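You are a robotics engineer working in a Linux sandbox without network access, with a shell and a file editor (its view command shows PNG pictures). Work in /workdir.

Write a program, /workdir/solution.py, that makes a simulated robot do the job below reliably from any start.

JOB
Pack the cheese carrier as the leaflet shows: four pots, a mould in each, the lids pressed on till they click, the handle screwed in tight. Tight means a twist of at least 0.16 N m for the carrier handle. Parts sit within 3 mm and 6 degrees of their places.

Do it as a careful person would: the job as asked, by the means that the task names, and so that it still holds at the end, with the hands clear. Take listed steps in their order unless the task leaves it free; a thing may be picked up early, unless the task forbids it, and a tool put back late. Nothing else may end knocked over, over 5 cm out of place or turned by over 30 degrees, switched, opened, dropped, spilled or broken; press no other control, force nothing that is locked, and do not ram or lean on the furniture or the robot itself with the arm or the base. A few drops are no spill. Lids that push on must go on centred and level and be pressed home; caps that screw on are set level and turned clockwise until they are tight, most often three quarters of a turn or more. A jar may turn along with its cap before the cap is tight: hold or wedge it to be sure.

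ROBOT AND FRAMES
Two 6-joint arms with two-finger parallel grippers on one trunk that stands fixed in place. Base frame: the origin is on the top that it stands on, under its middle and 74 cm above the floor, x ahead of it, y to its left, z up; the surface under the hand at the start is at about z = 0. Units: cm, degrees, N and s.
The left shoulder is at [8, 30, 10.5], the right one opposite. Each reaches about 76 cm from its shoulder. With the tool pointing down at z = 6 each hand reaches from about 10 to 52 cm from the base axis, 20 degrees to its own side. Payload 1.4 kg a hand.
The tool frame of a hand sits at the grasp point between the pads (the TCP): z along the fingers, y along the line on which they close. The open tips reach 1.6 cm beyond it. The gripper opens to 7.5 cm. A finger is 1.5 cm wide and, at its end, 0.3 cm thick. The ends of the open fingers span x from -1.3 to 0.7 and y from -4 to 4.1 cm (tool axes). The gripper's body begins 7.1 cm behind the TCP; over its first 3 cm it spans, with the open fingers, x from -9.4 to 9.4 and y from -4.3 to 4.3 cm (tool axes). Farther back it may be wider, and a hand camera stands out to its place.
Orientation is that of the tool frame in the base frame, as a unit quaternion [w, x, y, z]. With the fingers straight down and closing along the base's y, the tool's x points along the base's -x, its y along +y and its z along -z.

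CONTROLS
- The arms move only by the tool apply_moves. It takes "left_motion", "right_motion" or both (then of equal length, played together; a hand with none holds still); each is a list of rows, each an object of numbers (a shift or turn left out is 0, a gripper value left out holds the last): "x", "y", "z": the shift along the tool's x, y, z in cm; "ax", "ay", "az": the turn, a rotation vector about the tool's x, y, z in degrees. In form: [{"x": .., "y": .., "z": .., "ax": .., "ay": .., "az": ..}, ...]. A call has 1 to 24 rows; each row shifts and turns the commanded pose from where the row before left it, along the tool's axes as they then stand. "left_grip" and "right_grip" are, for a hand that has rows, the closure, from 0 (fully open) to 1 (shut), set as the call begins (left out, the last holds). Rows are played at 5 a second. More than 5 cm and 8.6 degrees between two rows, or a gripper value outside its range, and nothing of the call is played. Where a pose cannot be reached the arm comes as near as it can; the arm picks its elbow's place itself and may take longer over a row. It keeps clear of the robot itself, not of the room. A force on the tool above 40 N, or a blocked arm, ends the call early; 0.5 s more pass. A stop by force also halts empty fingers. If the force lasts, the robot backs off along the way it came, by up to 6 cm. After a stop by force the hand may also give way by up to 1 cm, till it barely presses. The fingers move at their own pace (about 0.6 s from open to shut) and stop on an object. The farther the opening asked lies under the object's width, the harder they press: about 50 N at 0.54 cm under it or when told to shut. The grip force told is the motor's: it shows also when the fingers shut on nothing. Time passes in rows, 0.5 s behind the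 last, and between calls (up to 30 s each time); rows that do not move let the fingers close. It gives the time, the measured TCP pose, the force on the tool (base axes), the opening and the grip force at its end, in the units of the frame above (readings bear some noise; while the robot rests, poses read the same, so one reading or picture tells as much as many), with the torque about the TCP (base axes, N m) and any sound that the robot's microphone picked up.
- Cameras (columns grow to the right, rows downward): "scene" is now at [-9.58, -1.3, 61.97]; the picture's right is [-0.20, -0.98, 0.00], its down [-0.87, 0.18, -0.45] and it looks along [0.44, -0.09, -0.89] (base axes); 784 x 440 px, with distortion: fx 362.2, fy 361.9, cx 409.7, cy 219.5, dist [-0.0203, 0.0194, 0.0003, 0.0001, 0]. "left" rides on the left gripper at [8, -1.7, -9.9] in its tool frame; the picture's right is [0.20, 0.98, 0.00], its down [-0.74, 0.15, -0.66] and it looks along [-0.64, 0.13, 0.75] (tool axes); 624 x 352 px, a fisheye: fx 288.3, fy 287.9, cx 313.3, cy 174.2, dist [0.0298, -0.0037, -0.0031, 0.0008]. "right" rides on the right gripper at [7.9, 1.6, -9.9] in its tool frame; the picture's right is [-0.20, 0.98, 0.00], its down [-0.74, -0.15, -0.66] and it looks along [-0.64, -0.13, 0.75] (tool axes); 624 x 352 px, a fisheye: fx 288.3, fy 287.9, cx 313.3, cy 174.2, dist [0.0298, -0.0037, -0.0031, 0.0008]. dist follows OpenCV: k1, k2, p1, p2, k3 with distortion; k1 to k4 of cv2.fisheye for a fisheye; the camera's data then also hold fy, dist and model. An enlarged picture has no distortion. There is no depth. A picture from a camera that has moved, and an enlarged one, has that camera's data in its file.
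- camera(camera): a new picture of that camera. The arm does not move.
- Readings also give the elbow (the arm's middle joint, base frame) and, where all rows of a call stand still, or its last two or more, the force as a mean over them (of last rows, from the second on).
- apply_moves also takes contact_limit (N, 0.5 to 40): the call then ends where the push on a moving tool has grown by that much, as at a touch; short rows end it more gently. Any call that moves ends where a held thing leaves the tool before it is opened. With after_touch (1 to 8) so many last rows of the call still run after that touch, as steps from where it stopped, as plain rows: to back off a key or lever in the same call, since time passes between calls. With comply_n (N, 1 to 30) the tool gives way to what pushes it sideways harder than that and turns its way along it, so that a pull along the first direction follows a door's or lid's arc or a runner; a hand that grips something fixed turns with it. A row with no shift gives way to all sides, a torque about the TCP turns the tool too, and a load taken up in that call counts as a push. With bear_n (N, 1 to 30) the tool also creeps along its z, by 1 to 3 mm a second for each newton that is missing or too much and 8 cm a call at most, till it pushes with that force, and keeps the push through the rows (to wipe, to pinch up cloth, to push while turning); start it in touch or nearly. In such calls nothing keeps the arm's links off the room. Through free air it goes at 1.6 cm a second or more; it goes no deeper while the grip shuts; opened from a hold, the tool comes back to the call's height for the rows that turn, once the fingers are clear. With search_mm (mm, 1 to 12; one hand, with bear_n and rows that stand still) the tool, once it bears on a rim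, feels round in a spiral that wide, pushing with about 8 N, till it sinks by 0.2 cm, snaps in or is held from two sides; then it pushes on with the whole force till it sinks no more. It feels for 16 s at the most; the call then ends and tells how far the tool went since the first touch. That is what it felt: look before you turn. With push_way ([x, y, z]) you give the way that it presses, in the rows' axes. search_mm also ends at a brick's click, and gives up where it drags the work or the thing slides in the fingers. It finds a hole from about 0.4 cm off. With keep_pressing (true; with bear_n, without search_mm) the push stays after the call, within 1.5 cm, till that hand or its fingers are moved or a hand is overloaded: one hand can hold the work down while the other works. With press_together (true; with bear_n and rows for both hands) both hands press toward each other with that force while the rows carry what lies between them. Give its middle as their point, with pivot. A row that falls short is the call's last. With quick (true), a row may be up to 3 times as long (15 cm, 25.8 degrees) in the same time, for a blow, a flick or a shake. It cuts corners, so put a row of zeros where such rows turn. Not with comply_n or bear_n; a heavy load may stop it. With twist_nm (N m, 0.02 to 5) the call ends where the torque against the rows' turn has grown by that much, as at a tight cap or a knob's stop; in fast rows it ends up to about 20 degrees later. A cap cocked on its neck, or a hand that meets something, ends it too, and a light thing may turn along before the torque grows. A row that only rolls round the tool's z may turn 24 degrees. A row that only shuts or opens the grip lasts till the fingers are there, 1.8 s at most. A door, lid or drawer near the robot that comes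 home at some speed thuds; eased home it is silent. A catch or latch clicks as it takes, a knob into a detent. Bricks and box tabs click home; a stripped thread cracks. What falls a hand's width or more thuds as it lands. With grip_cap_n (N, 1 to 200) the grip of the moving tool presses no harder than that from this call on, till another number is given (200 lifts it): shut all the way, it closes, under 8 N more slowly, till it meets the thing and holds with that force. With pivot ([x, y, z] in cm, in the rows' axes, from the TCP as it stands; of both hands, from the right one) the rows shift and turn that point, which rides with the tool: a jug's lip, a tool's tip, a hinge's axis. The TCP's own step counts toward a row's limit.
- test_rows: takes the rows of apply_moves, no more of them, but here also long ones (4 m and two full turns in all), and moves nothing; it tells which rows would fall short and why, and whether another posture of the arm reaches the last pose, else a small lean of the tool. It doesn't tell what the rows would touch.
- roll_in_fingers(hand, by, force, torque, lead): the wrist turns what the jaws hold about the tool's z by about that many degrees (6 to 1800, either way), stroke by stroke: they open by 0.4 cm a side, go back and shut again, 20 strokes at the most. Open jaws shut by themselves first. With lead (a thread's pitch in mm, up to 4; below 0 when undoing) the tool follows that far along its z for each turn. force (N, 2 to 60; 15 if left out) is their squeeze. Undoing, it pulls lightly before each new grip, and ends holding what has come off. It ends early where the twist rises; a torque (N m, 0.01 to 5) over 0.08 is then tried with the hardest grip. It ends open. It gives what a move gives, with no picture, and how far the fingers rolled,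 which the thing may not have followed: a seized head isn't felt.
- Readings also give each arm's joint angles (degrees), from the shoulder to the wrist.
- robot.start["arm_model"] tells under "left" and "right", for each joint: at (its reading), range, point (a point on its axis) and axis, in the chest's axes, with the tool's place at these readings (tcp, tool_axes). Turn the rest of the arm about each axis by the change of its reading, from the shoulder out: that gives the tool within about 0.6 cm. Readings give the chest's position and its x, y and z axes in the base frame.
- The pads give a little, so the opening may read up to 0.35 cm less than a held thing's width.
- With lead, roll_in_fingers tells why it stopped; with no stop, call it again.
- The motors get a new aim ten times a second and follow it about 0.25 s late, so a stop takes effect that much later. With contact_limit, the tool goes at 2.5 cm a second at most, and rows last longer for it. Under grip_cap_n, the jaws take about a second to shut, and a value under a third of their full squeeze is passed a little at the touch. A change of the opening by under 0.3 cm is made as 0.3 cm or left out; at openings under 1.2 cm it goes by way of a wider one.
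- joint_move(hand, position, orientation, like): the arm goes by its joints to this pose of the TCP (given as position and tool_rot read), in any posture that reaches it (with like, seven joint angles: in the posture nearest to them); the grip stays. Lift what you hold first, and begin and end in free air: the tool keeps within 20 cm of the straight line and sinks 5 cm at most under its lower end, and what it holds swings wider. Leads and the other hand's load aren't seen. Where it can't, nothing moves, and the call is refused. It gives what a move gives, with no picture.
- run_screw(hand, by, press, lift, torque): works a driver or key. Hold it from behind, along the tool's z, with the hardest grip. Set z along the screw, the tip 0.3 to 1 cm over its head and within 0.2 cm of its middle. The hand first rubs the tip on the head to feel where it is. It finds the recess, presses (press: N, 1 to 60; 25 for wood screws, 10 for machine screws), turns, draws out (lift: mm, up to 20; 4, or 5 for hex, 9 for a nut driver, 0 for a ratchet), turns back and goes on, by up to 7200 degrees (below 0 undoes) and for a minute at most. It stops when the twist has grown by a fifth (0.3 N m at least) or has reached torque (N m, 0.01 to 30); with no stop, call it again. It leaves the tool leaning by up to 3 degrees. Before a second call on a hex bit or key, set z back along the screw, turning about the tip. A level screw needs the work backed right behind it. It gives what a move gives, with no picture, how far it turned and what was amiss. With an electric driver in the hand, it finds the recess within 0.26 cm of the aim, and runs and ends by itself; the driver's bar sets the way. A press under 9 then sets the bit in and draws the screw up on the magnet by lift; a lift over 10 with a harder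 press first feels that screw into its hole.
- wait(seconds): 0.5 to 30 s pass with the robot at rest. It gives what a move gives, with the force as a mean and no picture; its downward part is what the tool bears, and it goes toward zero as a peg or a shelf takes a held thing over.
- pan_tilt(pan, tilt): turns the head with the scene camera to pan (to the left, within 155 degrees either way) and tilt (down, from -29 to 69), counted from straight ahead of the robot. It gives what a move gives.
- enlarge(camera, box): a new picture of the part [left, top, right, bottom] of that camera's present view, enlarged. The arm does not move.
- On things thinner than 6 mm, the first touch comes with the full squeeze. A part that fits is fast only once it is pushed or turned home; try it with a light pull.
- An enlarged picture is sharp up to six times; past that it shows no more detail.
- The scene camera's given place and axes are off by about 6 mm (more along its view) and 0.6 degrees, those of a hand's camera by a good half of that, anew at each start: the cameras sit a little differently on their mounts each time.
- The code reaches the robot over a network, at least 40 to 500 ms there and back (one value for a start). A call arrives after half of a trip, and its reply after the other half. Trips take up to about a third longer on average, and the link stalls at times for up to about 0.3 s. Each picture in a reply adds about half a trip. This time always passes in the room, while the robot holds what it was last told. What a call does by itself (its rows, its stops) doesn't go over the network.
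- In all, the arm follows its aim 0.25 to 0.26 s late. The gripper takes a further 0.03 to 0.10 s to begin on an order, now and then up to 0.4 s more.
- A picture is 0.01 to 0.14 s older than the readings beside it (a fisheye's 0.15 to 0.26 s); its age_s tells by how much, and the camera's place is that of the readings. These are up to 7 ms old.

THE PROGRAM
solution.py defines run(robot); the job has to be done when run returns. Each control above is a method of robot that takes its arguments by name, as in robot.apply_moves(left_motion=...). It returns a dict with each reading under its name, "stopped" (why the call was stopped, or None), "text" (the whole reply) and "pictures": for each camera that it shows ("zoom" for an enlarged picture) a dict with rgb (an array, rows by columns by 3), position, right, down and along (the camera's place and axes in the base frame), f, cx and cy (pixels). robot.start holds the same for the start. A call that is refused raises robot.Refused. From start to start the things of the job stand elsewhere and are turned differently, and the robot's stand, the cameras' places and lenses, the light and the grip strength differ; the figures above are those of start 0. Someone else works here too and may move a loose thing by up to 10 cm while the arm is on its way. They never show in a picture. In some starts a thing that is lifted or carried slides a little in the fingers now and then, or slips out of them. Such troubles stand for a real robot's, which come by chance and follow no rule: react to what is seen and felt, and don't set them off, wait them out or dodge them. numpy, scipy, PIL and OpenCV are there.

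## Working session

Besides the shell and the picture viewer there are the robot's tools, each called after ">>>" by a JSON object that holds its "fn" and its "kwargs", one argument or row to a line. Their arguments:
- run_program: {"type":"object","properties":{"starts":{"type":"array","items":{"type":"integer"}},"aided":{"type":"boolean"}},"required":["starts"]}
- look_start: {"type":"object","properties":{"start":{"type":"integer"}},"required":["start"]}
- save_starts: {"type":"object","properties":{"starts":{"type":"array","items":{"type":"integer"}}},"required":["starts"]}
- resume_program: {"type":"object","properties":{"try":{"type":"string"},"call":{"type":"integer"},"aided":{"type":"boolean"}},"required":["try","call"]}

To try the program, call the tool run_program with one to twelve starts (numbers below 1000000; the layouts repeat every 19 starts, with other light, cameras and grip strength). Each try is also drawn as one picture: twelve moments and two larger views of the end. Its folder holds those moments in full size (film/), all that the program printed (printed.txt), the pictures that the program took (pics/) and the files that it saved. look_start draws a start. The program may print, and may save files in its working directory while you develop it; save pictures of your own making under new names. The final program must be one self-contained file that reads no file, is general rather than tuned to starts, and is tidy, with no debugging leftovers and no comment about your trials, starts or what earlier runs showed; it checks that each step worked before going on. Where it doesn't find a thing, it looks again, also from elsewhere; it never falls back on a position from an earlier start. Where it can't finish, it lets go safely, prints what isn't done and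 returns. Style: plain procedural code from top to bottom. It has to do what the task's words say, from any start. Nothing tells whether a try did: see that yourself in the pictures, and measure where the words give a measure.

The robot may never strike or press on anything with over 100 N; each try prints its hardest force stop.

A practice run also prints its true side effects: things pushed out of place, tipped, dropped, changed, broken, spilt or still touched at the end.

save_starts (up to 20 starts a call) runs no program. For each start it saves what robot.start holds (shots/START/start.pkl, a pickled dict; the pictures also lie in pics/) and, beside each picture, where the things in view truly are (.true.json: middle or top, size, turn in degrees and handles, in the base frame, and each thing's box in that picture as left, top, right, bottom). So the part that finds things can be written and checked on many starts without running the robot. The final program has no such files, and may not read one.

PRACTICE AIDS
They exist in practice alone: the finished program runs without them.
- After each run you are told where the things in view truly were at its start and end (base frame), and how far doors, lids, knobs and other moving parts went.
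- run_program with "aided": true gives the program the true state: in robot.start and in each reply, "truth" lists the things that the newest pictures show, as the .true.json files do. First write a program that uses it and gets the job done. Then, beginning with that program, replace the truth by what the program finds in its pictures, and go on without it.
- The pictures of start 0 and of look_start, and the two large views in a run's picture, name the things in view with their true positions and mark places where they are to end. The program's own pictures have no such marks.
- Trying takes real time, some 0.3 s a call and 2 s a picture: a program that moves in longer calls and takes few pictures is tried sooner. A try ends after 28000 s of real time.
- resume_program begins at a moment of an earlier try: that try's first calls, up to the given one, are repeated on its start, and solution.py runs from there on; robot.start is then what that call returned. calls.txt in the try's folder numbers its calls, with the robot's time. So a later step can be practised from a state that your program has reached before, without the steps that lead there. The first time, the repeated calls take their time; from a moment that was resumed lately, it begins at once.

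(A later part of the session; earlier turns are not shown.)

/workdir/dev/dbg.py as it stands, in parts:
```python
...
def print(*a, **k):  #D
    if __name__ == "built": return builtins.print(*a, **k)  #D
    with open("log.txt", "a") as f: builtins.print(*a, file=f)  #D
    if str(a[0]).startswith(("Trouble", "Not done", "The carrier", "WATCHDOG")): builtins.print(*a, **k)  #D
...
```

>>> {"fn": "run_program", "kwargs": {
  "starts": [417,424,425,426,427,428,429,430,431,436,439,441],
  "aided": false
}}

```text
start 417: the program ran to its end; ended at 746 s after 429 calls; force stops 0; side effects: none; picture: runs/024_start417/film.png
truly, at the start (base frame, cm): cheese carrier middle [32.3, -16.0, 1.9], turned -90.0 degrees; cheese pot middle [37.1, 23.6, 3.1], turned -95.0 degrees; cheese mould middle [39.8, -30.9, 3.2], turned -90.0 degrees; cheese pot middle [39.1, 15.7, 3.1], turned -90.0 degrees; cheese mould middle [39.8, -39.3, 3.2], turned -90.0 degrees; cheese pot middle [39.1, 7.3, 3.1], turned -90.0 degrees; cheese mould middle [39.8, -47.7, 3.2], turned -90.0 degrees; cheese pot middle [39.1, -1.1, 3.1], turned -90.0 degrees; cheese mould middle [39.8, -56.1, 3.2], turned -90.0 degrees; cheese lid middle [31.3, -30.9, 1.7], turned -90.0 degrees; cheese lid middle [31.3, -39.3, 1.7], turned -90.0 degrees; cheese lid middle [25.4, -48.2, 1.7], turned 113.0 degrees; cheese lid middle [31.3, -56.1, 1.7], turned -90.0 degrees; carrier handle middle [4.6, -49.6, 1.5], turned -125.0 degrees; blue t-shirt middle [56.9, 21.6, 3.3], its own corners (two of the hem, then the upper outer ends) [[50.4, 21.4, 0.1], [55.8, 21.0, 0.1], [60.5, 11.8, 0.1], [51.6, 28.9, 0.1]], the middle of its top edge [63.6, 20.5, 0.2], 18% lying open; steel tray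 middle [39.1, 11.5, 0.7], turned -90.0 degrees
truly, at the end (base frame, cm): cheese carrier middle [32.3, -16.0, 1.9], turned -90.0 degrees; cheese pot middle [27.9, -11.6, 3.9], turned -146.0 degrees; cheese mould middle [36.9, -11.6, 5.2], turned -58.0 degrees; cheese pot middle [36.8, -11.7, 3.9], turned -120.0 degrees; cheese mould middle [36.8, -20.5, 5.2], turned -58.0 degrees; cheese pot middle [28.0, -20.5, 3.9], turned -120.0 degrees; cheese mould middle [28.0, -11.5, 5.2], turned -22.0 degrees; cheese pot middle [36.8, -20.4, 3.9], turned -107.0 degrees; cheese mould middle [28.1, -20.5, 5.2], turned -29.0 degrees; cheese lid middle [36.9, -11.6, 8.5], turned -58.0 degrees; cheese lid middle [36.8, -20.5, 8.5], turned -54.0 degrees; cheese lid middle [28.0, -11.5, 8.5], turned -165.0 degrees; cheese lid middle [28.1, -20.5, 8.5], turned -21.0 degrees; carrier handle middle [32.3, -16.0, 8.3], turned -107.0 degrees; steel tray middle [31.8, -43.5, 0.7], turned -90.0 degrees; steel tray middle [39.0, 11.5, 0.7], turned -90.0 degrees
The carrier is packed.

start 424: the program ran to its end; ended at 704 s after 433 calls; force stops 0; side effects: none; picture: runs/024_start424/film.png
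truly, at the start (base frame, cm): cheese carrier middle [33.7, 4.4, 1.9], turned -92.0 degrees; cheese pot middle [39.1, 44.1, 3.1], turned -90.0 degrees; cheese mould middle [39.8, -10.9, 3.2], turned -90.0 degrees; cheese pot middle [39.1, 35.7, 3.1], turned -90.0 degrees; cheese mould middle [39.8, -19.3, 3.2], turned -90.0 degrees; cheese pot middle [39.1, 27.3, 3.1], turned -90.0 degrees; cheese mould middle [39.8, -27.7, 3.2], turned -90.0 degrees; cheese pot middle [39.1, 18.9, 3.1], turned -90.0 degrees; cheese mould middle [39.8, -36.1, 3.2], turned -90.0 degrees; cheese lid middle [31.3, -10.9, 1.7], turned -90.0 degrees; cheese lid middle [31.3, -19.3, 1.7], turned -90.0 degrees; cheese lid middle [31.3, -27.7, 1.7], turned -90.0 degrees; cheese lid middle [31.3, -36.1, 1.7], turned -90.0 degrees; carrier handle middle [25.0, -38.1, 2.0], turned -21.0 degrees; steel tray middle [39.1, 31.5, 0.7], turned -90.0 degrees; steel tray middle [31.8, -23.5, 0.7], turned -90.0 degrees
truly, at the end (base frame, cm): cheese carrier middle [33.7, 4.4, 1.9], turned -92.0 degrees; cheese pot middle [29.5, 9.0, 3.9], turned -158.0 degrees; cheese mould middle [38.4, 8.6, 5.2], turned -69.0 degrees; cheese pot middle [29.1, 0.3, 3.9], turned -155.0 degrees; cheese mould middle [29.5, 9.1, 5.2], turned -51.0 degrees; cheese pot middle [38.3, 8.6, 3.9], turned -118.0 degrees; cheese mould middle [37.9, 0.1, 5.2], turned -54.0 degrees; cheese pot middle [38.0, 0.0, 3.9], turned -116.0 degrees; cheese mould middle [29.2, 0.3, 5.2], turned -20.0 degrees; cheese lid middle [38.4, 8.6, 8.5], turned -77.0 degrees; cheese lid middle [29.5, 9.1, 8.5], turned -55.0 degrees; cheese lid middle [37.9, 0.1, 8.5], turned -55.0 degrees; cheese lid middle [29.2, 0.3, 8.5], turned -27.0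 degrees; carrier handle middle [33.7, 4.4, 8.3], turned -84.0 degrees; steel tray middle [39.1, 31.5, 0.7], turned -90.0 degrees; steel tray middle [31.8, -23.5, 0.7], turned -90.0 degrees
The carrier is packed.

start 425: the program ran to its end; ended at 658 s after 404 calls; force stops 0; side effects: none; picture: runs/024_start425/film.png
truly, at the start (base frame, cm): cheese carrier middle [32.3, 4.0, 1.9], turned -90.0 degrees; cheese pot middle [39.1, 44.1, 3.1], turned -90.0 degrees; cheese mould middle [39.8, -10.9, 3.2], turned -90.0 degrees; cheese pot middle [39.1, 35.7, 3.1], turned -90.0 degrees; cheese mould middle [39.8, -19.3, 3.2], turned -90.0 degrees; cheese pot middle [37.8, 26.9, 3.1], turned -156.0 degrees; cheese mould middle [39.8, -27.7, 3.2], turned -90.0 degrees; cheese pot middle [39.1, 18.9, 3.1], turned -90.0 degrees; cheese mould middle [39.8, -36.1, 3.2], turned -90.0 degrees; cheese lid middle [31.3, -10.9, 1.7], turned -90.0 degrees; cheese lid middle [31.3, -19.3, 1.7], turned -90.0 degrees; cheese lid middle [31.3, -27.7, 1.7], turned -90.0 degrees; cheese lid middle [31.3, -36.1, 1.7], turned -90.0 degrees; carrier handle middle [23.7, -25.1, 2.1], turned -97.0 degrees; steel tray middle [39.1, 31.5, 0.7], turned -90.0 degrees; steel tray middle [31.8, -23.5, 0.7], turned -90.0 degrees
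truly, at the end (base frame, cm): cheese carrier middle [32.3, 4.0, 1.9], turned -90.0 degrees; cheese pot middle [28.0, 8.5, 3.9], turned -158.0 degrees; cheese mould middle [36.8, 8.4, 5.2], turned -69.0 degrees; cheese pot middle [36.7, 8.4, 3.9], turned -136.0 degrees; cheese mould middle [28.0, 8.5, 5.2], turned -50.0 degrees; cheese pot middle [28.0, -0.3, 3.9], turned 154.0 degrees; cheese mould middle [36.8, -0.5, 5.2], turned -51.0 degrees; cheese pot middle [36.7, -0.4, 3.9], turned -116.0 degrees; cheese mould middle [28.0, -0.3, 5.2], turned -28.0 degrees; cheese lid middle [36.8, 8.4, 8.5], turned -76.0 degrees; cheese lid middle [28.0, 8.5, 8.5], turned -54.0 degrees; cheese lid middle [36.8, -0.5, 8.5], turned -53.0 degrees; cheese lid middle [28.0, -0.3, 8.5], turned -25.0 degrees; carrier handle middle [32.3, 4.0, 8.3], turned -71.0 degrees; steel tray middle [39.1, 31.5, 0.7], turned -90.0 degrees; steel tray middle [31.8, -23.5, 0.7], turned -90.0 degrees
The carrier is packed.

start 426: the program ran to its end; ended at 801 s after 422 calls; force stops 0; side effects: none; picture: runs/024_start426/film.png
truly, at the start (base frame, cm): cheese carrier middle [32.3, 4.0, 1.9], turned -90.0 degrees; cheese pot middle [39.1, 44.1, 3.1], turned -90.0 degrees; cheese mould middle [39.8, -10.9, 3.2], turned -90.0 degrees; cheese pot middle [39.1, 35.7, 3.1], turned -90.0 degrees; cheese mould middle [39.8, -19.3, 3.2], turned -90.0 degrees; cheese pot middle [39.1, 27.3, 3.1], turned -90.0 degrees; cheese mould middle [39.8, -27.7, 3.2], turned -90.0 degrees; cheese pot middle [39.1, 18.9, 3.1], turned -90.0 degrees; cheese mould middle [39.8, -36.1, 3.2], turned -90.0 degrees; cheese lid middle [31.3, -10.9, 1.7], turned -90.0 degrees;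 cheese lid middle [31.3, -19.3, 1.7], turned -90.0 degrees; cheese lid middle [31.3, -27.7, 1.7], turned -90.0 degrees; cheese lid middle [31.3, -36.1, 1.7], turned -90.0 degrees; carrier handle middle [22.5, -37.2, 2.1], turned 173.0 degrees; steel tray middle [39.1, 31.5, 0.7], turned -90.0 degrees; steel tray middle [31.8, -23.5, 0.7], turned -90.0 degrees
truly, at the end (base frame, cm): cheese carrier middle [32.3, 4.0, 1.9], turned -90.0 degrees; cheese pot middle [28.0, 8.4, 3.9], turned -155.0 degrees; cheese mould middle [36.9, 8.4, 5.2], turned -67.0 degrees; cheese pot middle [28.0, -0.4, 3.9], turned -153.0 degrees; cheese mould middle [28.1, 8.5, 5.2], turned -48.0 degrees; cheese pot middle [36.8, 8.4, 3.9], turned -118.0 degrees; cheese mould middle [36.8, -0.4, 5.2], turned -51.0 degrees; cheese pot middle [36.8, -0.4, 3.9], turned -116.0 degrees; cheese mould middle [28.1, -0.4, 5.2], turned -28.0 degrees; cheese lid middle [36.9, 8.4, 8.5], turned -74.0 degrees; cheese lid middle [28.1, 8.5, 8.5], turned -54.0 degrees; cheese lid middle [36.8, -0.4, 8.5], turned -52.0 degrees; cheese lid middle [28.1, -0.4, 8.5], turned -54.0 degrees; carrier handle middle [32.3, 4.0, 8.3], turned -72.0 degrees; steel tray middle [31.8, -23.5, 0.7], turned -90.0 degrees; steel tray middle [39.1, 31.5, 0.7], turned -90.0 degrees
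The carrier is packed.

start 427: the program ran to its end; ended at 669 s after 409 calls; force stops 0; side effects: none; picture: runs/024_start427/film.png
truly, at the start (base frame, cm): cheese carrier middle [32.3, 4.0, 1.9], turned -90.0 degrees; cheese pot middle [39.1, 44.1, 3.1], turned -90.0 degrees; cheese mould middle [39.8, -10.9, 3.2], turned -90.0 degrees; cheese pot middle [39.1, 35.7, 3.1], turned -90.0 degrees; cheese mould middle [39.8, -19.3, 3.2], turned -90.0 degrees; cheese pot middle [39.1, 27.3, 3.1], turned -90.0 degrees; cheese mould middle [39.8, -27.7, 3.2], turned -90.0 degrees; cheese pot middle [39.1, 18.9, 3.1], turned -90.0 degrees; cheese mould middle [39.8, -36.1, 3.2], turned -90.0 degrees; cheese lid middle [31.3, -10.9, 1.7], turned -90.0 degrees; cheese lid middle [31.3, -19.3, 1.7], turned -90.0 degrees; cheese lid middle [31.3, -27.7, 1.7], turned -90.0 degrees; cheese lid middle [31.3, -36.1, 1.7], turned -90.0 degrees; carrier handle middle [22.1, -34.4, 2.1], turned -85.0 degrees; steel tray middle [39.1, 31.5, 0.7], turned -90.0 degrees; steel tray middle [31.8, -23.5, 0.7], turned -90.0 degrees
truly, at the end (base frame, cm): cheese carrier middle [32.3, 4.0, 1.9], turned -90.0 degrees; cheese pot middle [28.0, 8.5, 3.9], turned -160.0 degrees; cheese mould middle [36.8, 8.5, 5.2], turned -70.0 degrees; cheese pot middle [27.9, -0.3, 3.9], turned -155.0 degrees; cheese mould middle [28.0, 8.6, 5.2], turned -46.0 degrees; cheese pot middle [36.8, 8.5, 3.9], turned -121.0 degrees; cheese mould middle [36.9, -0.3, 5.2], turned -53.0 degrees; cheese pot middle [36.8, -0.3, 3.9], turned -117.0 degrees; cheese mould middle [28.0, -0.2, 5.2], turned -26.0 degrees; cheese lid middle [36.8, 8.5, 8.5], turned -76.0 degrees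; cheese lid middle [28.0, 8.6, 8.5], turned -53.0 degrees; cheese lid middle [36.9, -0.3, 8.5], turned -53.0 degrees; cheese lid middle [28.0, -0.2, 8.5], turned -25.0 degrees; carrier handle middle [32.3, 4.0, 8.3], turned 53.0 degrees; steel tray middle [39.1, 31.5, 0.7], turned -90.0 degrees; steel tray middle [31.8, -23.5, 0.7], turned -90.0 degrees
Trouble: the handle slipped out of the fingers
The carrier is packed.

start 428: the program ran to its end; ended at 702 s after 401 calls; force stops 0; side effects: none; picture: runs/024_start428/film.png
truly, at the start (base frame, cm): cheese carrier middle [34.9, 4.7, 1.9], turned -91.0 degrees; cheese pot middle [37.1, 45.0, 3.1], turned -14.0 degrees; cheese mould middle [39.8, -10.9, 3.2], turned -90.0 degrees; cheese pot middle [39.1, 35.7, 3.1], turned -90.0 degrees; cheese mould middle [39.8, -19.3, 3.2], turned -90.0 degrees; cheese pot middle [39.1, 27.3, 3.1], turned -90.0 degrees; cheese mould middle [39.8, -27.7, 3.2], turned -90.0 degrees; cheese pot middle [39.1, 18.9, 3.1], turned -90.0 degrees; cheese mould middle [39.8, -36.1, 3.2], turned -90.0 degrees; cheese lid middle [31.3, -10.9, 1.7], turned -90.0 degrees; cheese lid middle [31.3, -19.3, 1.7], turned -90.0 degrees; cheese lid middle [31.3, -27.7, 1.7], turned -90.0 degrees; cheese lid middle [31.3, -36.1, 1.7], turned -90.0 degrees; carrier handle middle [23.1, -33.4, 2.0], turned -108.0 degrees; steel tray middle [39.1, 31.5, 0.7], turned -90.0 degrees; steel tray middle [31.8, -23.5, 0.7], turned -90.0 degrees
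truly, at the end (base frame, cm): cheese carrier middle [34.9, 4.7, 1.9], turned -91.0 degrees; cheese pot middle [30.6, 9.2, 3.9], turned -78.0 degrees; cheese mould middle [39.4, 9.0, 5.2], turned -71.0 degrees; cheese pot middle [30.5, 0.4, 3.9], turned -150.0 degrees; cheese mould middle [30.6, 9.3, 5.2], turned -50.0 degrees; cheese pot middle [39.4, 9.1, 3.9], turned -117.0 degrees; cheese mould middle [39.3, 0.4, 5.2], turned -55.0 degrees; cheese pot middle [39.3, 0.3, 3.9], turned -114.0 degrees; cheese mould middle [30.5, 0.5, 5.2], turned -32.0 degrees; cheese lid middle [39.4, 9.0, 8.5], turned -77.0 degrees; cheese lid middle [30.6, 9.3, 8.5], turned -55.0 degrees; cheese lid middle [39.3, 0.4, 8.5], turned -56.0 degrees; cheese lid middle [30.5, 0.5, 8.5], turned -30.0 degrees; carrier handle middle [34.9, 4.7, 8.3], turned -72.0 degrees; steel tray middle [39.1, 31.5, 0.7], turned -90.0 degrees; steel tray middle [31.8, -23.5, 0.7], turned -90.0 degrees
The carrier is packed.

start 429: the program ran to its end; ended at 697 s after 434 calls; force stops 0; side effects: none; picture: runs/024_start429/film.png
truly, at the start (base frame, cm): cheese carrier middle [32.7, -5.9, 1.9], turned -91.0 degrees; cheese pot middle [37.8, 33.4, 3.1], turned 29.0 degrees; cheese mould middle [39.8, -20.9, 3.2], turned -90.0 degrees; cheese pot middle [39.1, 25.7, 3.1], turned -90.0 degrees; cheese mould middle [39.8, -29.3, 3.2], turned -90.0 degrees; cheese pot middle [39.1, 17.3, 3.1], turned -90.0 degrees; cheese mould middle [39.8, -37.7, 3.2], turned -90.0 degrees; cheese pot middle [39.1, 8.9, 3.1], turned -90.0 degrees; cheese mould middle [39.8, -46.1, 3.2], turned -90.0 degrees; cheese lid middle [31.3, -20.9, 1.7], turned -90.0 degrees; cheese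 lid middle [31.3, -29.3, 1.7], turned -90.0 degrees; cheese lid middle [31.3, -37.7, 1.7], turned -90.0 degrees; cheese lid middle [31.3, -46.1, 1.7], turned -90.0 degrees; carrier handle middle [9.8, -46.7, 1.5], turned -100.0 degrees; steel tray middle [39.1, 21.5, 0.7], turned -90.0 degrees; steel tray middle [31.8, -33.5, 0.7], turned -90.0 degrees
truly, at the end (base frame, cm): cheese carrier middle [32.7, -5.9, 1.9], turned -91.0 degrees; cheese pot middle [28.5, -1.4, 3.9], turned -29.0 degrees; cheese mould middle [37.3, -1.4, 5.2], turned -63.0 degrees; cheese pot middle [37.3, -1.5, 3.9], turned -116.0 degrees; cheese mould middle [37.1, -10.4, 5.2], turned -58.0 degrees; cheese pot middle [28.3, -10.2, 3.9], turned -133.0 degrees; cheese mould middle [28.6, -1.5, 5.2], turned -11.0 degrees; cheese pot middle [37.0, -10.4, 3.9], turned -109.0 degrees; cheese mould middle [28.4, -10.3, 5.2], turned -22.0 degrees; cheese lid middle [37.3, -1.4, 8.5], turned -69.0 degrees; cheese lid middle [37.1, -10.4, 8.5], turned -59.0 degrees; cheese lid middle [28.6, -1.5, 8.5], turned -20.0 degrees; cheese lid middle [28.4, -10.3, 8.5], turned -15.0 degrees; carrier handle middle [32.7, -5.9, 8.3], turned -56.0 degrees; steel tray middle [31.8, -33.5, 0.7], turned -90.0 degrees; steel tray middle [39.1, 21.5, 0.7], turned -90.0 degrees
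The carrier is packed.

start 430: the program ran to its end; ended at 653 s after 422 calls; force stops 0; side effects: none; picture: runs/024_start430/film.png
truly, at the start (base frame, cm): cheese carrier middle [32.3, -6.0, 1.9], turned -90.0 degrees; cheese pot middle [39.1, 34.1, 3.1], turned -90.0 degrees; cheese mould middle [39.8, -20.9, 3.2], turned -90.0 degrees; cheese pot middle [39.1, 25.7, 3.1], turned -90.0 degrees; cheese mould middle [39.8, -29.3, 3.2], turned -90.0 degrees; cheese pot middle [39.1, 17.3, 3.1], turned -90.0 degrees; cheese mould middle [39.8, -37.7, 3.2], turned -90.0 degrees; cheese pot middle [39.1, 8.9, 3.1], turned -90.0 degrees; cheese mould middle [38.4, -46.1, 3.2], turned -95.0 degrees; cheese lid middle [31.3, -20.9, 1.7], turned -90.0 degrees; cheese lid middle [31.3, -29.3, 1.7], turned -90.0 degrees; cheese lid middle [31.3, -37.7, 1.7], turned -90.0 degrees; cheese lid middle [31.3, -46.1, 1.7], turned -90.0 degrees; carrier handle middle [13.6, -41.1, 1.5], turned -146.0 degrees; steel tray middle [39.1, 21.5, 0.7], turned -90.0 degrees; steel tray middle [31.8, -33.5, 0.7], turned -90.0 degrees
truly, at the end (base frame, cm): cheese carrier middle [32.3, -6.0, 1.9], turned -90.0 degrees; cheese pot middle [28.0, -1.6, 3.9], turned -155.0 degrees; cheese mould middle [36.7, -1.5, 5.2], turned -64.0 degrees; cheese pot middle [36.7, -1.6, 3.9], turned -126.0 degrees; cheese mould middle [36.8, -10.4, 5.2], turned -60.0 degrees; cheese pot middle [27.9, -10.3, 3.9], turned -132.0 degrees; cheese mould middle [28.1, -1.6, 5.2], turned -27.0 degrees; cheese pot middle [36.7, -10.4, 3.9], turned -106.0 degrees; cheese mould middle [27.9, -10.2, 5.2], turned -29.0 degrees; cheese lid middle [36.7, -1.5, 8.5], turned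 -69.0 degrees; cheese lid middle [36.8, -10.4, 8.5], turned -60.0 degrees; cheese lid middle [28.1, -1.6, 8.5], turned -23.0 degrees; cheese lid middle [27.9, -10.2, 8.5], turned -19.0 degrees; carrier handle middle [32.3, -6.0, 8.3], turned -89.0 degrees; steel tray middle [31.8, -33.5, 0.7], turned -90.0 degrees; steel tray middle [39.1, 21.5, 0.7], turned -90.0 degrees
The carrier is packed.

start 431: the program ran to its end; ended at 695 s after 414 calls; force stops 0; side effects: none; picture: runs/024_start431/film.png
truly, at the start (base frame, cm): cheese carrier middle [32.3, 4.0, 1.9], turned -90.0 degrees; cheese pot middle [36.4, 47.8, 3.1], turned -89.0 degrees; cheese mould middle [39.8, -10.9, 3.2], turned -90.0 degrees; cheese pot middle [36.6, 39.4, 3.1], turned -89.0 degrees; cheese mould middle [39.8, -19.3, 3.2], turned -90.0 degrees; cheese pot middle [36.7, 31.0, 3.1], turned -89.0 degrees; cheese mould middle [39.8, -27.7, 3.2], turned -90.0 degrees; cheese pot middle [36.9, 22.6, 3.1], turned -89.0 degrees; cheese mould middle [39.8, -36.1, 3.2], turned -90.0 degrees; cheese lid middle [31.3, -10.9, 1.7], turned -90.0 degrees; cheese lid middle [31.3, -19.3, 1.7], turned -90.0 degrees; cheese lid middle [31.3, -27.7, 1.7], turned -90.0 degrees; cheese lid middle [31.3, -36.1, 1.7], turned -90.0 degrees; carrier handle middle [18.0, -26.7, 1.9], turned 179.0 degrees; steel tray middle [36.6, 35.2, 0.7], turned -89.0 degrees; steel tray middle [31.8, -23.5, 0.7], turned -90.0 degrees
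truly, at the end (base frame, cm): cheese carrier middle [32.3, 4.0, 1.9], turned -90.0 degrees; cheese pot middle [28.0, 8.4, 3.9], turned -159.0 degrees; cheese mould middle [36.6, 8.6, 5.2], turned -67.0 degrees; cheese pot middle [36.7, 8.5, 3.9], turned -143.0 degrees; cheese mould middle [28.1, 8.4, 5.2], turned -46.0 degrees; cheese pot middle [28.0, -0.3, 3.9], turned -145.0 degrees; cheese mould middle [36.9, -0.4, 5.2], turned -48.0 degrees; cheese pot middle [36.8, -0.4, 3.9], turned -118.0 degrees; cheese mould middle [28.1, -0.3, 5.2], turned -24.0 degrees; cheese lid middle [36.6, 8.6, 8.5], turned -76.0 degrees; cheese lid middle [28.1, 8.4, 8.5], turned -53.0 degrees; cheese lid middle [36.9, -0.4, 8.5], turned -51.0 degrees; cheese lid middle [28.1, -0.3, 8.5], turned -22.0 degrees; carrier handle middle [32.3, 4.0, 8.3], turned -82.0 degrees; steel tray middle [36.6, 35.2, 0.7], turned -89.0 degrees; steel tray middle [31.8, -23.5, 0.7], turned -90.0 degrees
The carrier is packed.

start 436: the program ran to its end; ended at 740 s after 419 calls; force stops 0; side effects: none; picture: runs/024_start436/film.png
truly, at the start (base frame, cm): cheese carrier middle [32.3, -16.0, 1.9], turned -90.0 degrees; cheese pot middle [37.1, 23.6, 3.1], turned -95.0 degrees; cheese mould middle [39.8, -30.9, 3.2], turned -90.0 degrees; cheese pot middle [39.1, 15.7, 3.1], turned -90.0 degrees; cheese mould middle [39.8, -39.3, 3.2], turned -90.0 degrees; cheese pot middle [39.1, 7.3, 3.1], turned -90.0 degrees; cheese mould middle [39.8, -47.7, 3.2], turned -90.0 degrees; cheese pot middle [39.1, -1.1, 3.1], turned -90.0 degrees; cheese mould middle [39.8, -56.1, 3.2], turned -90.0 degrees; cheese lid middle [31.3, -30.9, 1.7], turned -90.0 degrees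; cheese lid middle [31.3, -39.3, 1.7], turned -90.0 degrees; cheese lid middle [25.4, -48.2, 1.7], turned 113.0 degrees; cheese lid middle [31.3, -56.1, 1.7], turned -90.0 degrees; carrier handle middle [4.6, -49.6, 1.5], turned -125.0 degrees; blue t-shirt middle [56.9, 21.6, 3.3], its own corners (two of the hem, then the upper outer ends) [[50.4, 21.4, 0.1], [55.8, 21.0, 0.1], [60.5, 11.8, 0.1], [51.6, 28.9, 0.1]], the middle of its top edge [63.6, 20.5, 0.2], 18% lying open; steel tray middle [39.1, 11.5, 0.7], turned -90.0 degrees
truly, at the end (base frame, cm): cheese carrier middle [32.3, -16.0, 1.9], turned -90.0 degrees; cheese pot middle [27.9, -11.6, 3.9], turned -145.0 degrees; cheese mould middle [36.9, -11.6, 5.2], turned -58.0 degrees; cheese pot middle [36.8, -11.6, 3.9], turned -91.0 degrees; cheese mould middle [36.9, -20.4, 5.2], turned -58.0 degrees; cheese pot middle [28.0, -20.3, 3.9], turned -121.0 degrees; cheese mould middle [27.8, -11.5, 5.2], turned -22.0 degrees; cheese pot middle [36.8, -20.4, 3.9], turned -104.0 degrees; cheese mould middle [27.9, -20.2, 5.2], turned -28.0 degrees; cheese lid middle [36.9, -11.6, 8.5], turned -57.0 degrees; cheese lid middle [36.9, -20.4, 8.5], turned -52.0 degrees; cheese lid middle [27.8, -11.5, 8.5], turned -166.0 degrees; cheese lid middle [27.9, -20.2, 8.5], turned -21.0 degrees; carrier handle middle [32.3, -16.0, 8.3], turned -75.0 degrees; steel tray middle [31.8, -43.5, 0.7], turned -90.0 degrees; steel tray middle [39.1, 11.5, 0.7], turned -90.0 degrees
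The carrier is packed.

start 439: the program ran to its end; ended at 608 s after 422 calls; force stops 0; side effects: none; picture: runs/024_start439/film.png
truly, at the start (base frame, cm): cheese carrier middle [34.3, -15.4, 1.9], turned -91.0 degrees; cheese pot middle [39.1, 24.1, 3.1], turned -90.0 degrees; cheese mould middle [39.8, -30.9, 3.2], turned -90.0 degrees; cheese pot middle [37.7, 15.6, 3.1], turned 31.0 degrees; cheese mould middle [39.8, -39.3, 3.2], turned -90.0 degrees; cheese pot middle [39.1, 7.3, 3.1], turned -90.0 degrees; cheese mould middle [39.8, -47.7, 3.2], turned -90.0 degrees; cheese pot middle [39.1, -1.1, 3.1], turned -90.0 degrees; cheese mould middle [39.8, -56.1, 3.2], turned -90.0 degrees; cheese lid middle [31.3, -30.9, 1.7], turned -90.0 degrees; cheese lid middle [31.3, -39.3, 1.7], turned -90.0 degrees; cheese lid middle [25.4, -48.0, 1.7], turned 92.0 degrees; cheese lid middle [31.3, -56.1, 1.7], turned -90.0 degrees; carrier handle middle [3.5, -49.6, 1.5], turned -100.0 degrees; blue t-shirt middle [56.9, 21.6, 3.3], its own corners (two of the hem, then the upper outer ends) [[50.4, 21.4, 0.1], [55.8, 21.0, 0.1], [60.5, 11.8, 0.1], [51.6, 28.9, 0.1]], the middle of its top edge [63.6, 20.5, 0.2], 18% lying open; steel tray middle [39.1, 11.5, 0.7], turned -90.0 degrees
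truly, at the end (base frame, cm): cheese carrier middle [34.3, -15.4, 1.9], turned -91.0 degrees; cheese pot middle [30.1, -10.9, 3.9], turned -139.0 degrees; cheese mould middle [38.9, -11.0, 5.2], turned -60.0 degrees; cheese pot middle [38.8, -11.0, 3.9], turned 3.0 degrees; cheese mould middle [38.8, -20.0, 5.2], turned -57.0 degrees; cheese pot middle [29.8, -19.9, 3.9], turned -118.0 degrees; cheese mould middle [30.1, -10.9, 5.2], turned -24.0 degrees; cheese pot middle [38.7, -19.9, 3.9], turned -102.0 degrees; cheese mould middle [29.8, -19.9, 5.2], turned -27.0 degrees; cheese lid middle [38.9, -11.0, 8.5], turned -57.0 degrees; cheese lid middle [38.8, -20.0, 8.5], turned -52.0 degrees; cheese lid middle [30.1, -10.9, 8.5], turned 173.0 degrees; cheese lid middle [29.8, -19.9, 8.5], turned -20.0 degrees; carrier handle middle [34.3, -15.4, 8.3], turned -85.0 degrees; steel tray middle [31.8, -43.5, 0.7], turned -90.0 degrees; steel tray middle [39.1, 11.5, 0.7], turned -90.0 degrees
The carrier is packed.

start 441: the program ran to its end; ended at 708 s after 457 calls; force stops 0; side effects: none; picture: runs/024_start441/film.png
truly, at the start (base frame, cm): cheese carrier middle [32.3, -16.0, 1.9], turned -90.0 degrees; cheese pot middle [37.9, 25.1, 3.1], turned 147.0 degrees; cheese mould middle [39.8, -30.9, 3.2], turned -90.0 degrees; cheese pot middle [39.1, 15.7, 3.1], turned -90.0 degrees; cheese mould middle [39.8, -39.3, 3.2], turned -90.0 degrees; cheese pot middle [39.1, 7.3, 3.1], turned -90.0 degrees; cheese mould middle [39.8, -47.7, 3.2], turned -90.0 degrees; cheese pot middle [39.1, -1.1, 3.1], turned -90.0 degrees; cheese mould middle [39.8, -56.1, 3.2], turned -90.0 degrees; cheese lid middle [31.3, -30.9, 1.7], turned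 -90.0 degrees; cheese lid middle [25.0, -39.5, 1.7], turned -12.0 degrees; cheese lid middle [31.3, -47.7, 1.7], turned -90.0 degrees; cheese lid middle [31.3, -56.1, 1.7], turned -90.0 degrees; carrier handle middle [10.5, -48.3, 1.5], turned -115.0 degrees; blue t-shirt middle [56.9, 21.6, 3.3], its own corners (two of the hem, then the upper outer ends) [[50.4, 21.4, 0.1], [55.8, 21.0, 0.1], [60.5, 11.8, 0.1], [51.6, 28.9, 0.1]], the middle of its top edge [63.6, 20.5, 0.2], 18% lying open; steel tray middle [39.1, 11.5, 0.7], turned -90.0 degrees
truly, at the end (base frame, cm): cheese carrier middle [32.3, -16.0, 1.9], turned -90.0 degrees; cheese pot middle [28.0, -11.6, 3.9], turned 92.0 degrees; cheese mould middle [36.7, -11.4, 5.2], turned -59.0 degrees; cheese pot middle [36.7, -11.5, 3.9], turned -120.0 degrees; cheese mould middle [36.7, -20.2, 5.2], turned -60.0 degrees; cheese pot middle [28.0, -20.4, 3.9], turned -122.0 degrees; cheese mould middle [28.1, -11.6, 5.2], turned -25.0 degrees; cheese pot middle [36.7, -20.3, 3.9], turned -104.0 degrees; cheese mould middle [28.1, -20.4, 5.2], turned -31.0 degrees; cheese lid middle [36.7, -11.4, 8.5], turned -58.0 degrees; cheese lid middle [36.7, -20.2, 8.5], turned 30.0 degrees; cheese lid middle [28.1, -11.6, 8.5], turned -16.0 degrees; cheese lid middle [28.1, -20.4, 8.5], turned -24.0 degrees; carrier handle middle [32.3, -16.0, 8.3], turned -84.0 degrees; steel tray middle [31.8, -43.5, 0.7], turned -90.0 degrees; steel tray middle [39.1, 11.5, 0.7], turned -90.0 degrees
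The carrier is packed.
```

```bash
cd /workdir; md5sum solution.py runs/024_start427/solution.py; python - <<'E'
import numpy as np
# true end places as told after the run: carrier, yaw, pots, moulds (the lids read the same x, y), handle
R={417:((32.3,-16.0),-90,[(27.9,-11.6),(36.8,-11.7),(28.0,-20.5),(36.8,-20.4)],[(36.9,-11.6),(36.8,-20.5),(28.0,-11.5),(28.1,-20.5)]),
424:((33.7,4.4),-92,[(29.5,9.0),(29.1,.3),(38.3,8.6),(38.0,0)],[(38.4,8.6),(29.5,9.1),(37.9,.1),(29.2,.3)]),
425:((32.3,4.0),-90,[(28,8.5),(36.7,8.4),(28,-.3),(36.7,-.4)],[(36.8,8.4),(28,8.5),(36.8,-.5),(28,-.3)]),
426:((32.3,4.0),-90,[(28,8.4),(28,-.4),(36.8,8.4),(36.8,-.4)],[(36.9,8.4),(28.1,8.5),(36.8,-.4),(28.1,-.4)]),
427:((32.3,4.0),-90,[(28,8.5),(27.9,-.3),(36.8,8.5),(36.8,-.3)],[(36.8,8.5),(28,8.6),(36.9,-.3),(28,-.2)]),
428:((34.9,4.7),-91,[(30.6,9.2),(30.5,.4),(39.4,9.1),(39.3,.3)],[(39.4,9.0),(30.6,9.3),(39.3,.4),(30.5,.5)]),
429:((32.7,-5.9),-91,[(28.5,-1.4),(37.3,-1.5),(28.3,-10.2),(37.0,-10.4)],[(37.3,-1.4),(37.1,-10.4),(28.6,-1.5),(28.4,-10.3)]),
430:((32.3,-6.0),-90,[(28,-1.6),(36.7,-1.6),(27.9,-10.3),(36.7,-10.4)],[(36.7,-1.5),(36.8,-10.4),(28.1,-1.6),(27.9,-10.2)]),
431:((32.3,4.0),-90,[(28,8.4),(36.7,8.5),(28,-.3),(36.8,-.4)],[(36.6,8.6),(28.1,8.4),(36.9,-.4),(28.1,-.3)]),
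436:((32.3,-16.0),-90,[(27.9,-11.6),(36.8,-11.6),(28,-20.3),(36.8,-20.4)],[(36.9,-11.6),(36.9,-20.4),(27.8,-11.5),(27.9,-20.2)]),
439:((34.3,-15.4),-91,[(30.1,-10.9),(38.8,-11),(29.8,-19.9),(38.7,-19.9)],[(38.9,-11),(38.8,-20),(30.1,-10.9),(29.8,-19.9)]),
441:((32.3,-16.0),-90,[(28,-11.6),(36.7,-11.5),(28,-20.4),(36.7,-20.3)],[(36.7,-11.4),(36.7,-20.2),(28.1,-11.6),(28.1,-20.4)])}
for s,(c,y,P,M) in R.items():
    a=np.radians(y); Q=np.array([[np.cos(a),-np.sin(a)],[np.sin(a),np.cos(a)]])
    S=np.array([(i,j) for i in(4.39,-4.39) for j in(4.39,-4.39)])@Q.T+c
    d=lambda A,B:max(np.linalg.norm(np.array(B)-x,axis=1).min() for x in np.array(A))*10
    print(s,'pot-socket %.1f mm  mould-pot %.1f mm  mould-socket %.1f mm'%(d(P,S),d(M,P),d(M,S)))
E
cd runs; python - <<'E'
import cv2,glob,numpy as np
ims=[cv2.imread(f) for f in sorted(glob.glob('024_start*/film.png'))]
t=[cv2.resize(im[620:980,0:640],(520,292)) for im in ims]
cv2.imwrite('/tmp/ends.png',np.vstack([np.hstack(t[k:k+3]) for k in range(0,12,3)]))
E
```

```text
16db208ae30a419dd9ed4c1cae27b50d  solution.py
16db208ae30a419dd9ed4c1cae27b50d  runs/024_start427/solution.py
417 pot-socket 1.4 mm  mould-pot 1.4 mm  mould-socket 2.2 mm
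424 pot-socket 1.6 mm  mould-pot 1.4 mm  mould-socket 2.4 mm
425 pot-socket 1.4 mm  mould-pot 1.4 mm  mould-socket 1.6 mm
426 pot-socket 1.1 mm  mould-pot 1.4 mm  mould-socket 2.2 mm
427 pot-socket 1.6 mm  mould-pot 1.4 mm  mould-socket 2.3 mm
428 pot-socket 1.1 mm  mould-pot 1.0 mm  mould-socket 1.9 mm
429 pot-socket 1.6 mm  mould-pot 1.4 mm  mould-socket 2.3 mm
430 pot-socket 0.9 mm  mould-pot 1.0 mm  mould-socket 1.9 mm
431 pot-socket 1.3 mm  mould-pot 1.4 mm  mould-socket 2.3 mm
436 pot-socket 1.3 mm  mould-pot 1.4 mm  mould-socket 2.1 mm
439 pot-socket 1.9 mm  mould-pot 1.4 mm  mould-socket 2.3 mm
441 pot-socket 1.1 mm  mould-pot 1.0 mm  mould-socket 2.1 mm
```

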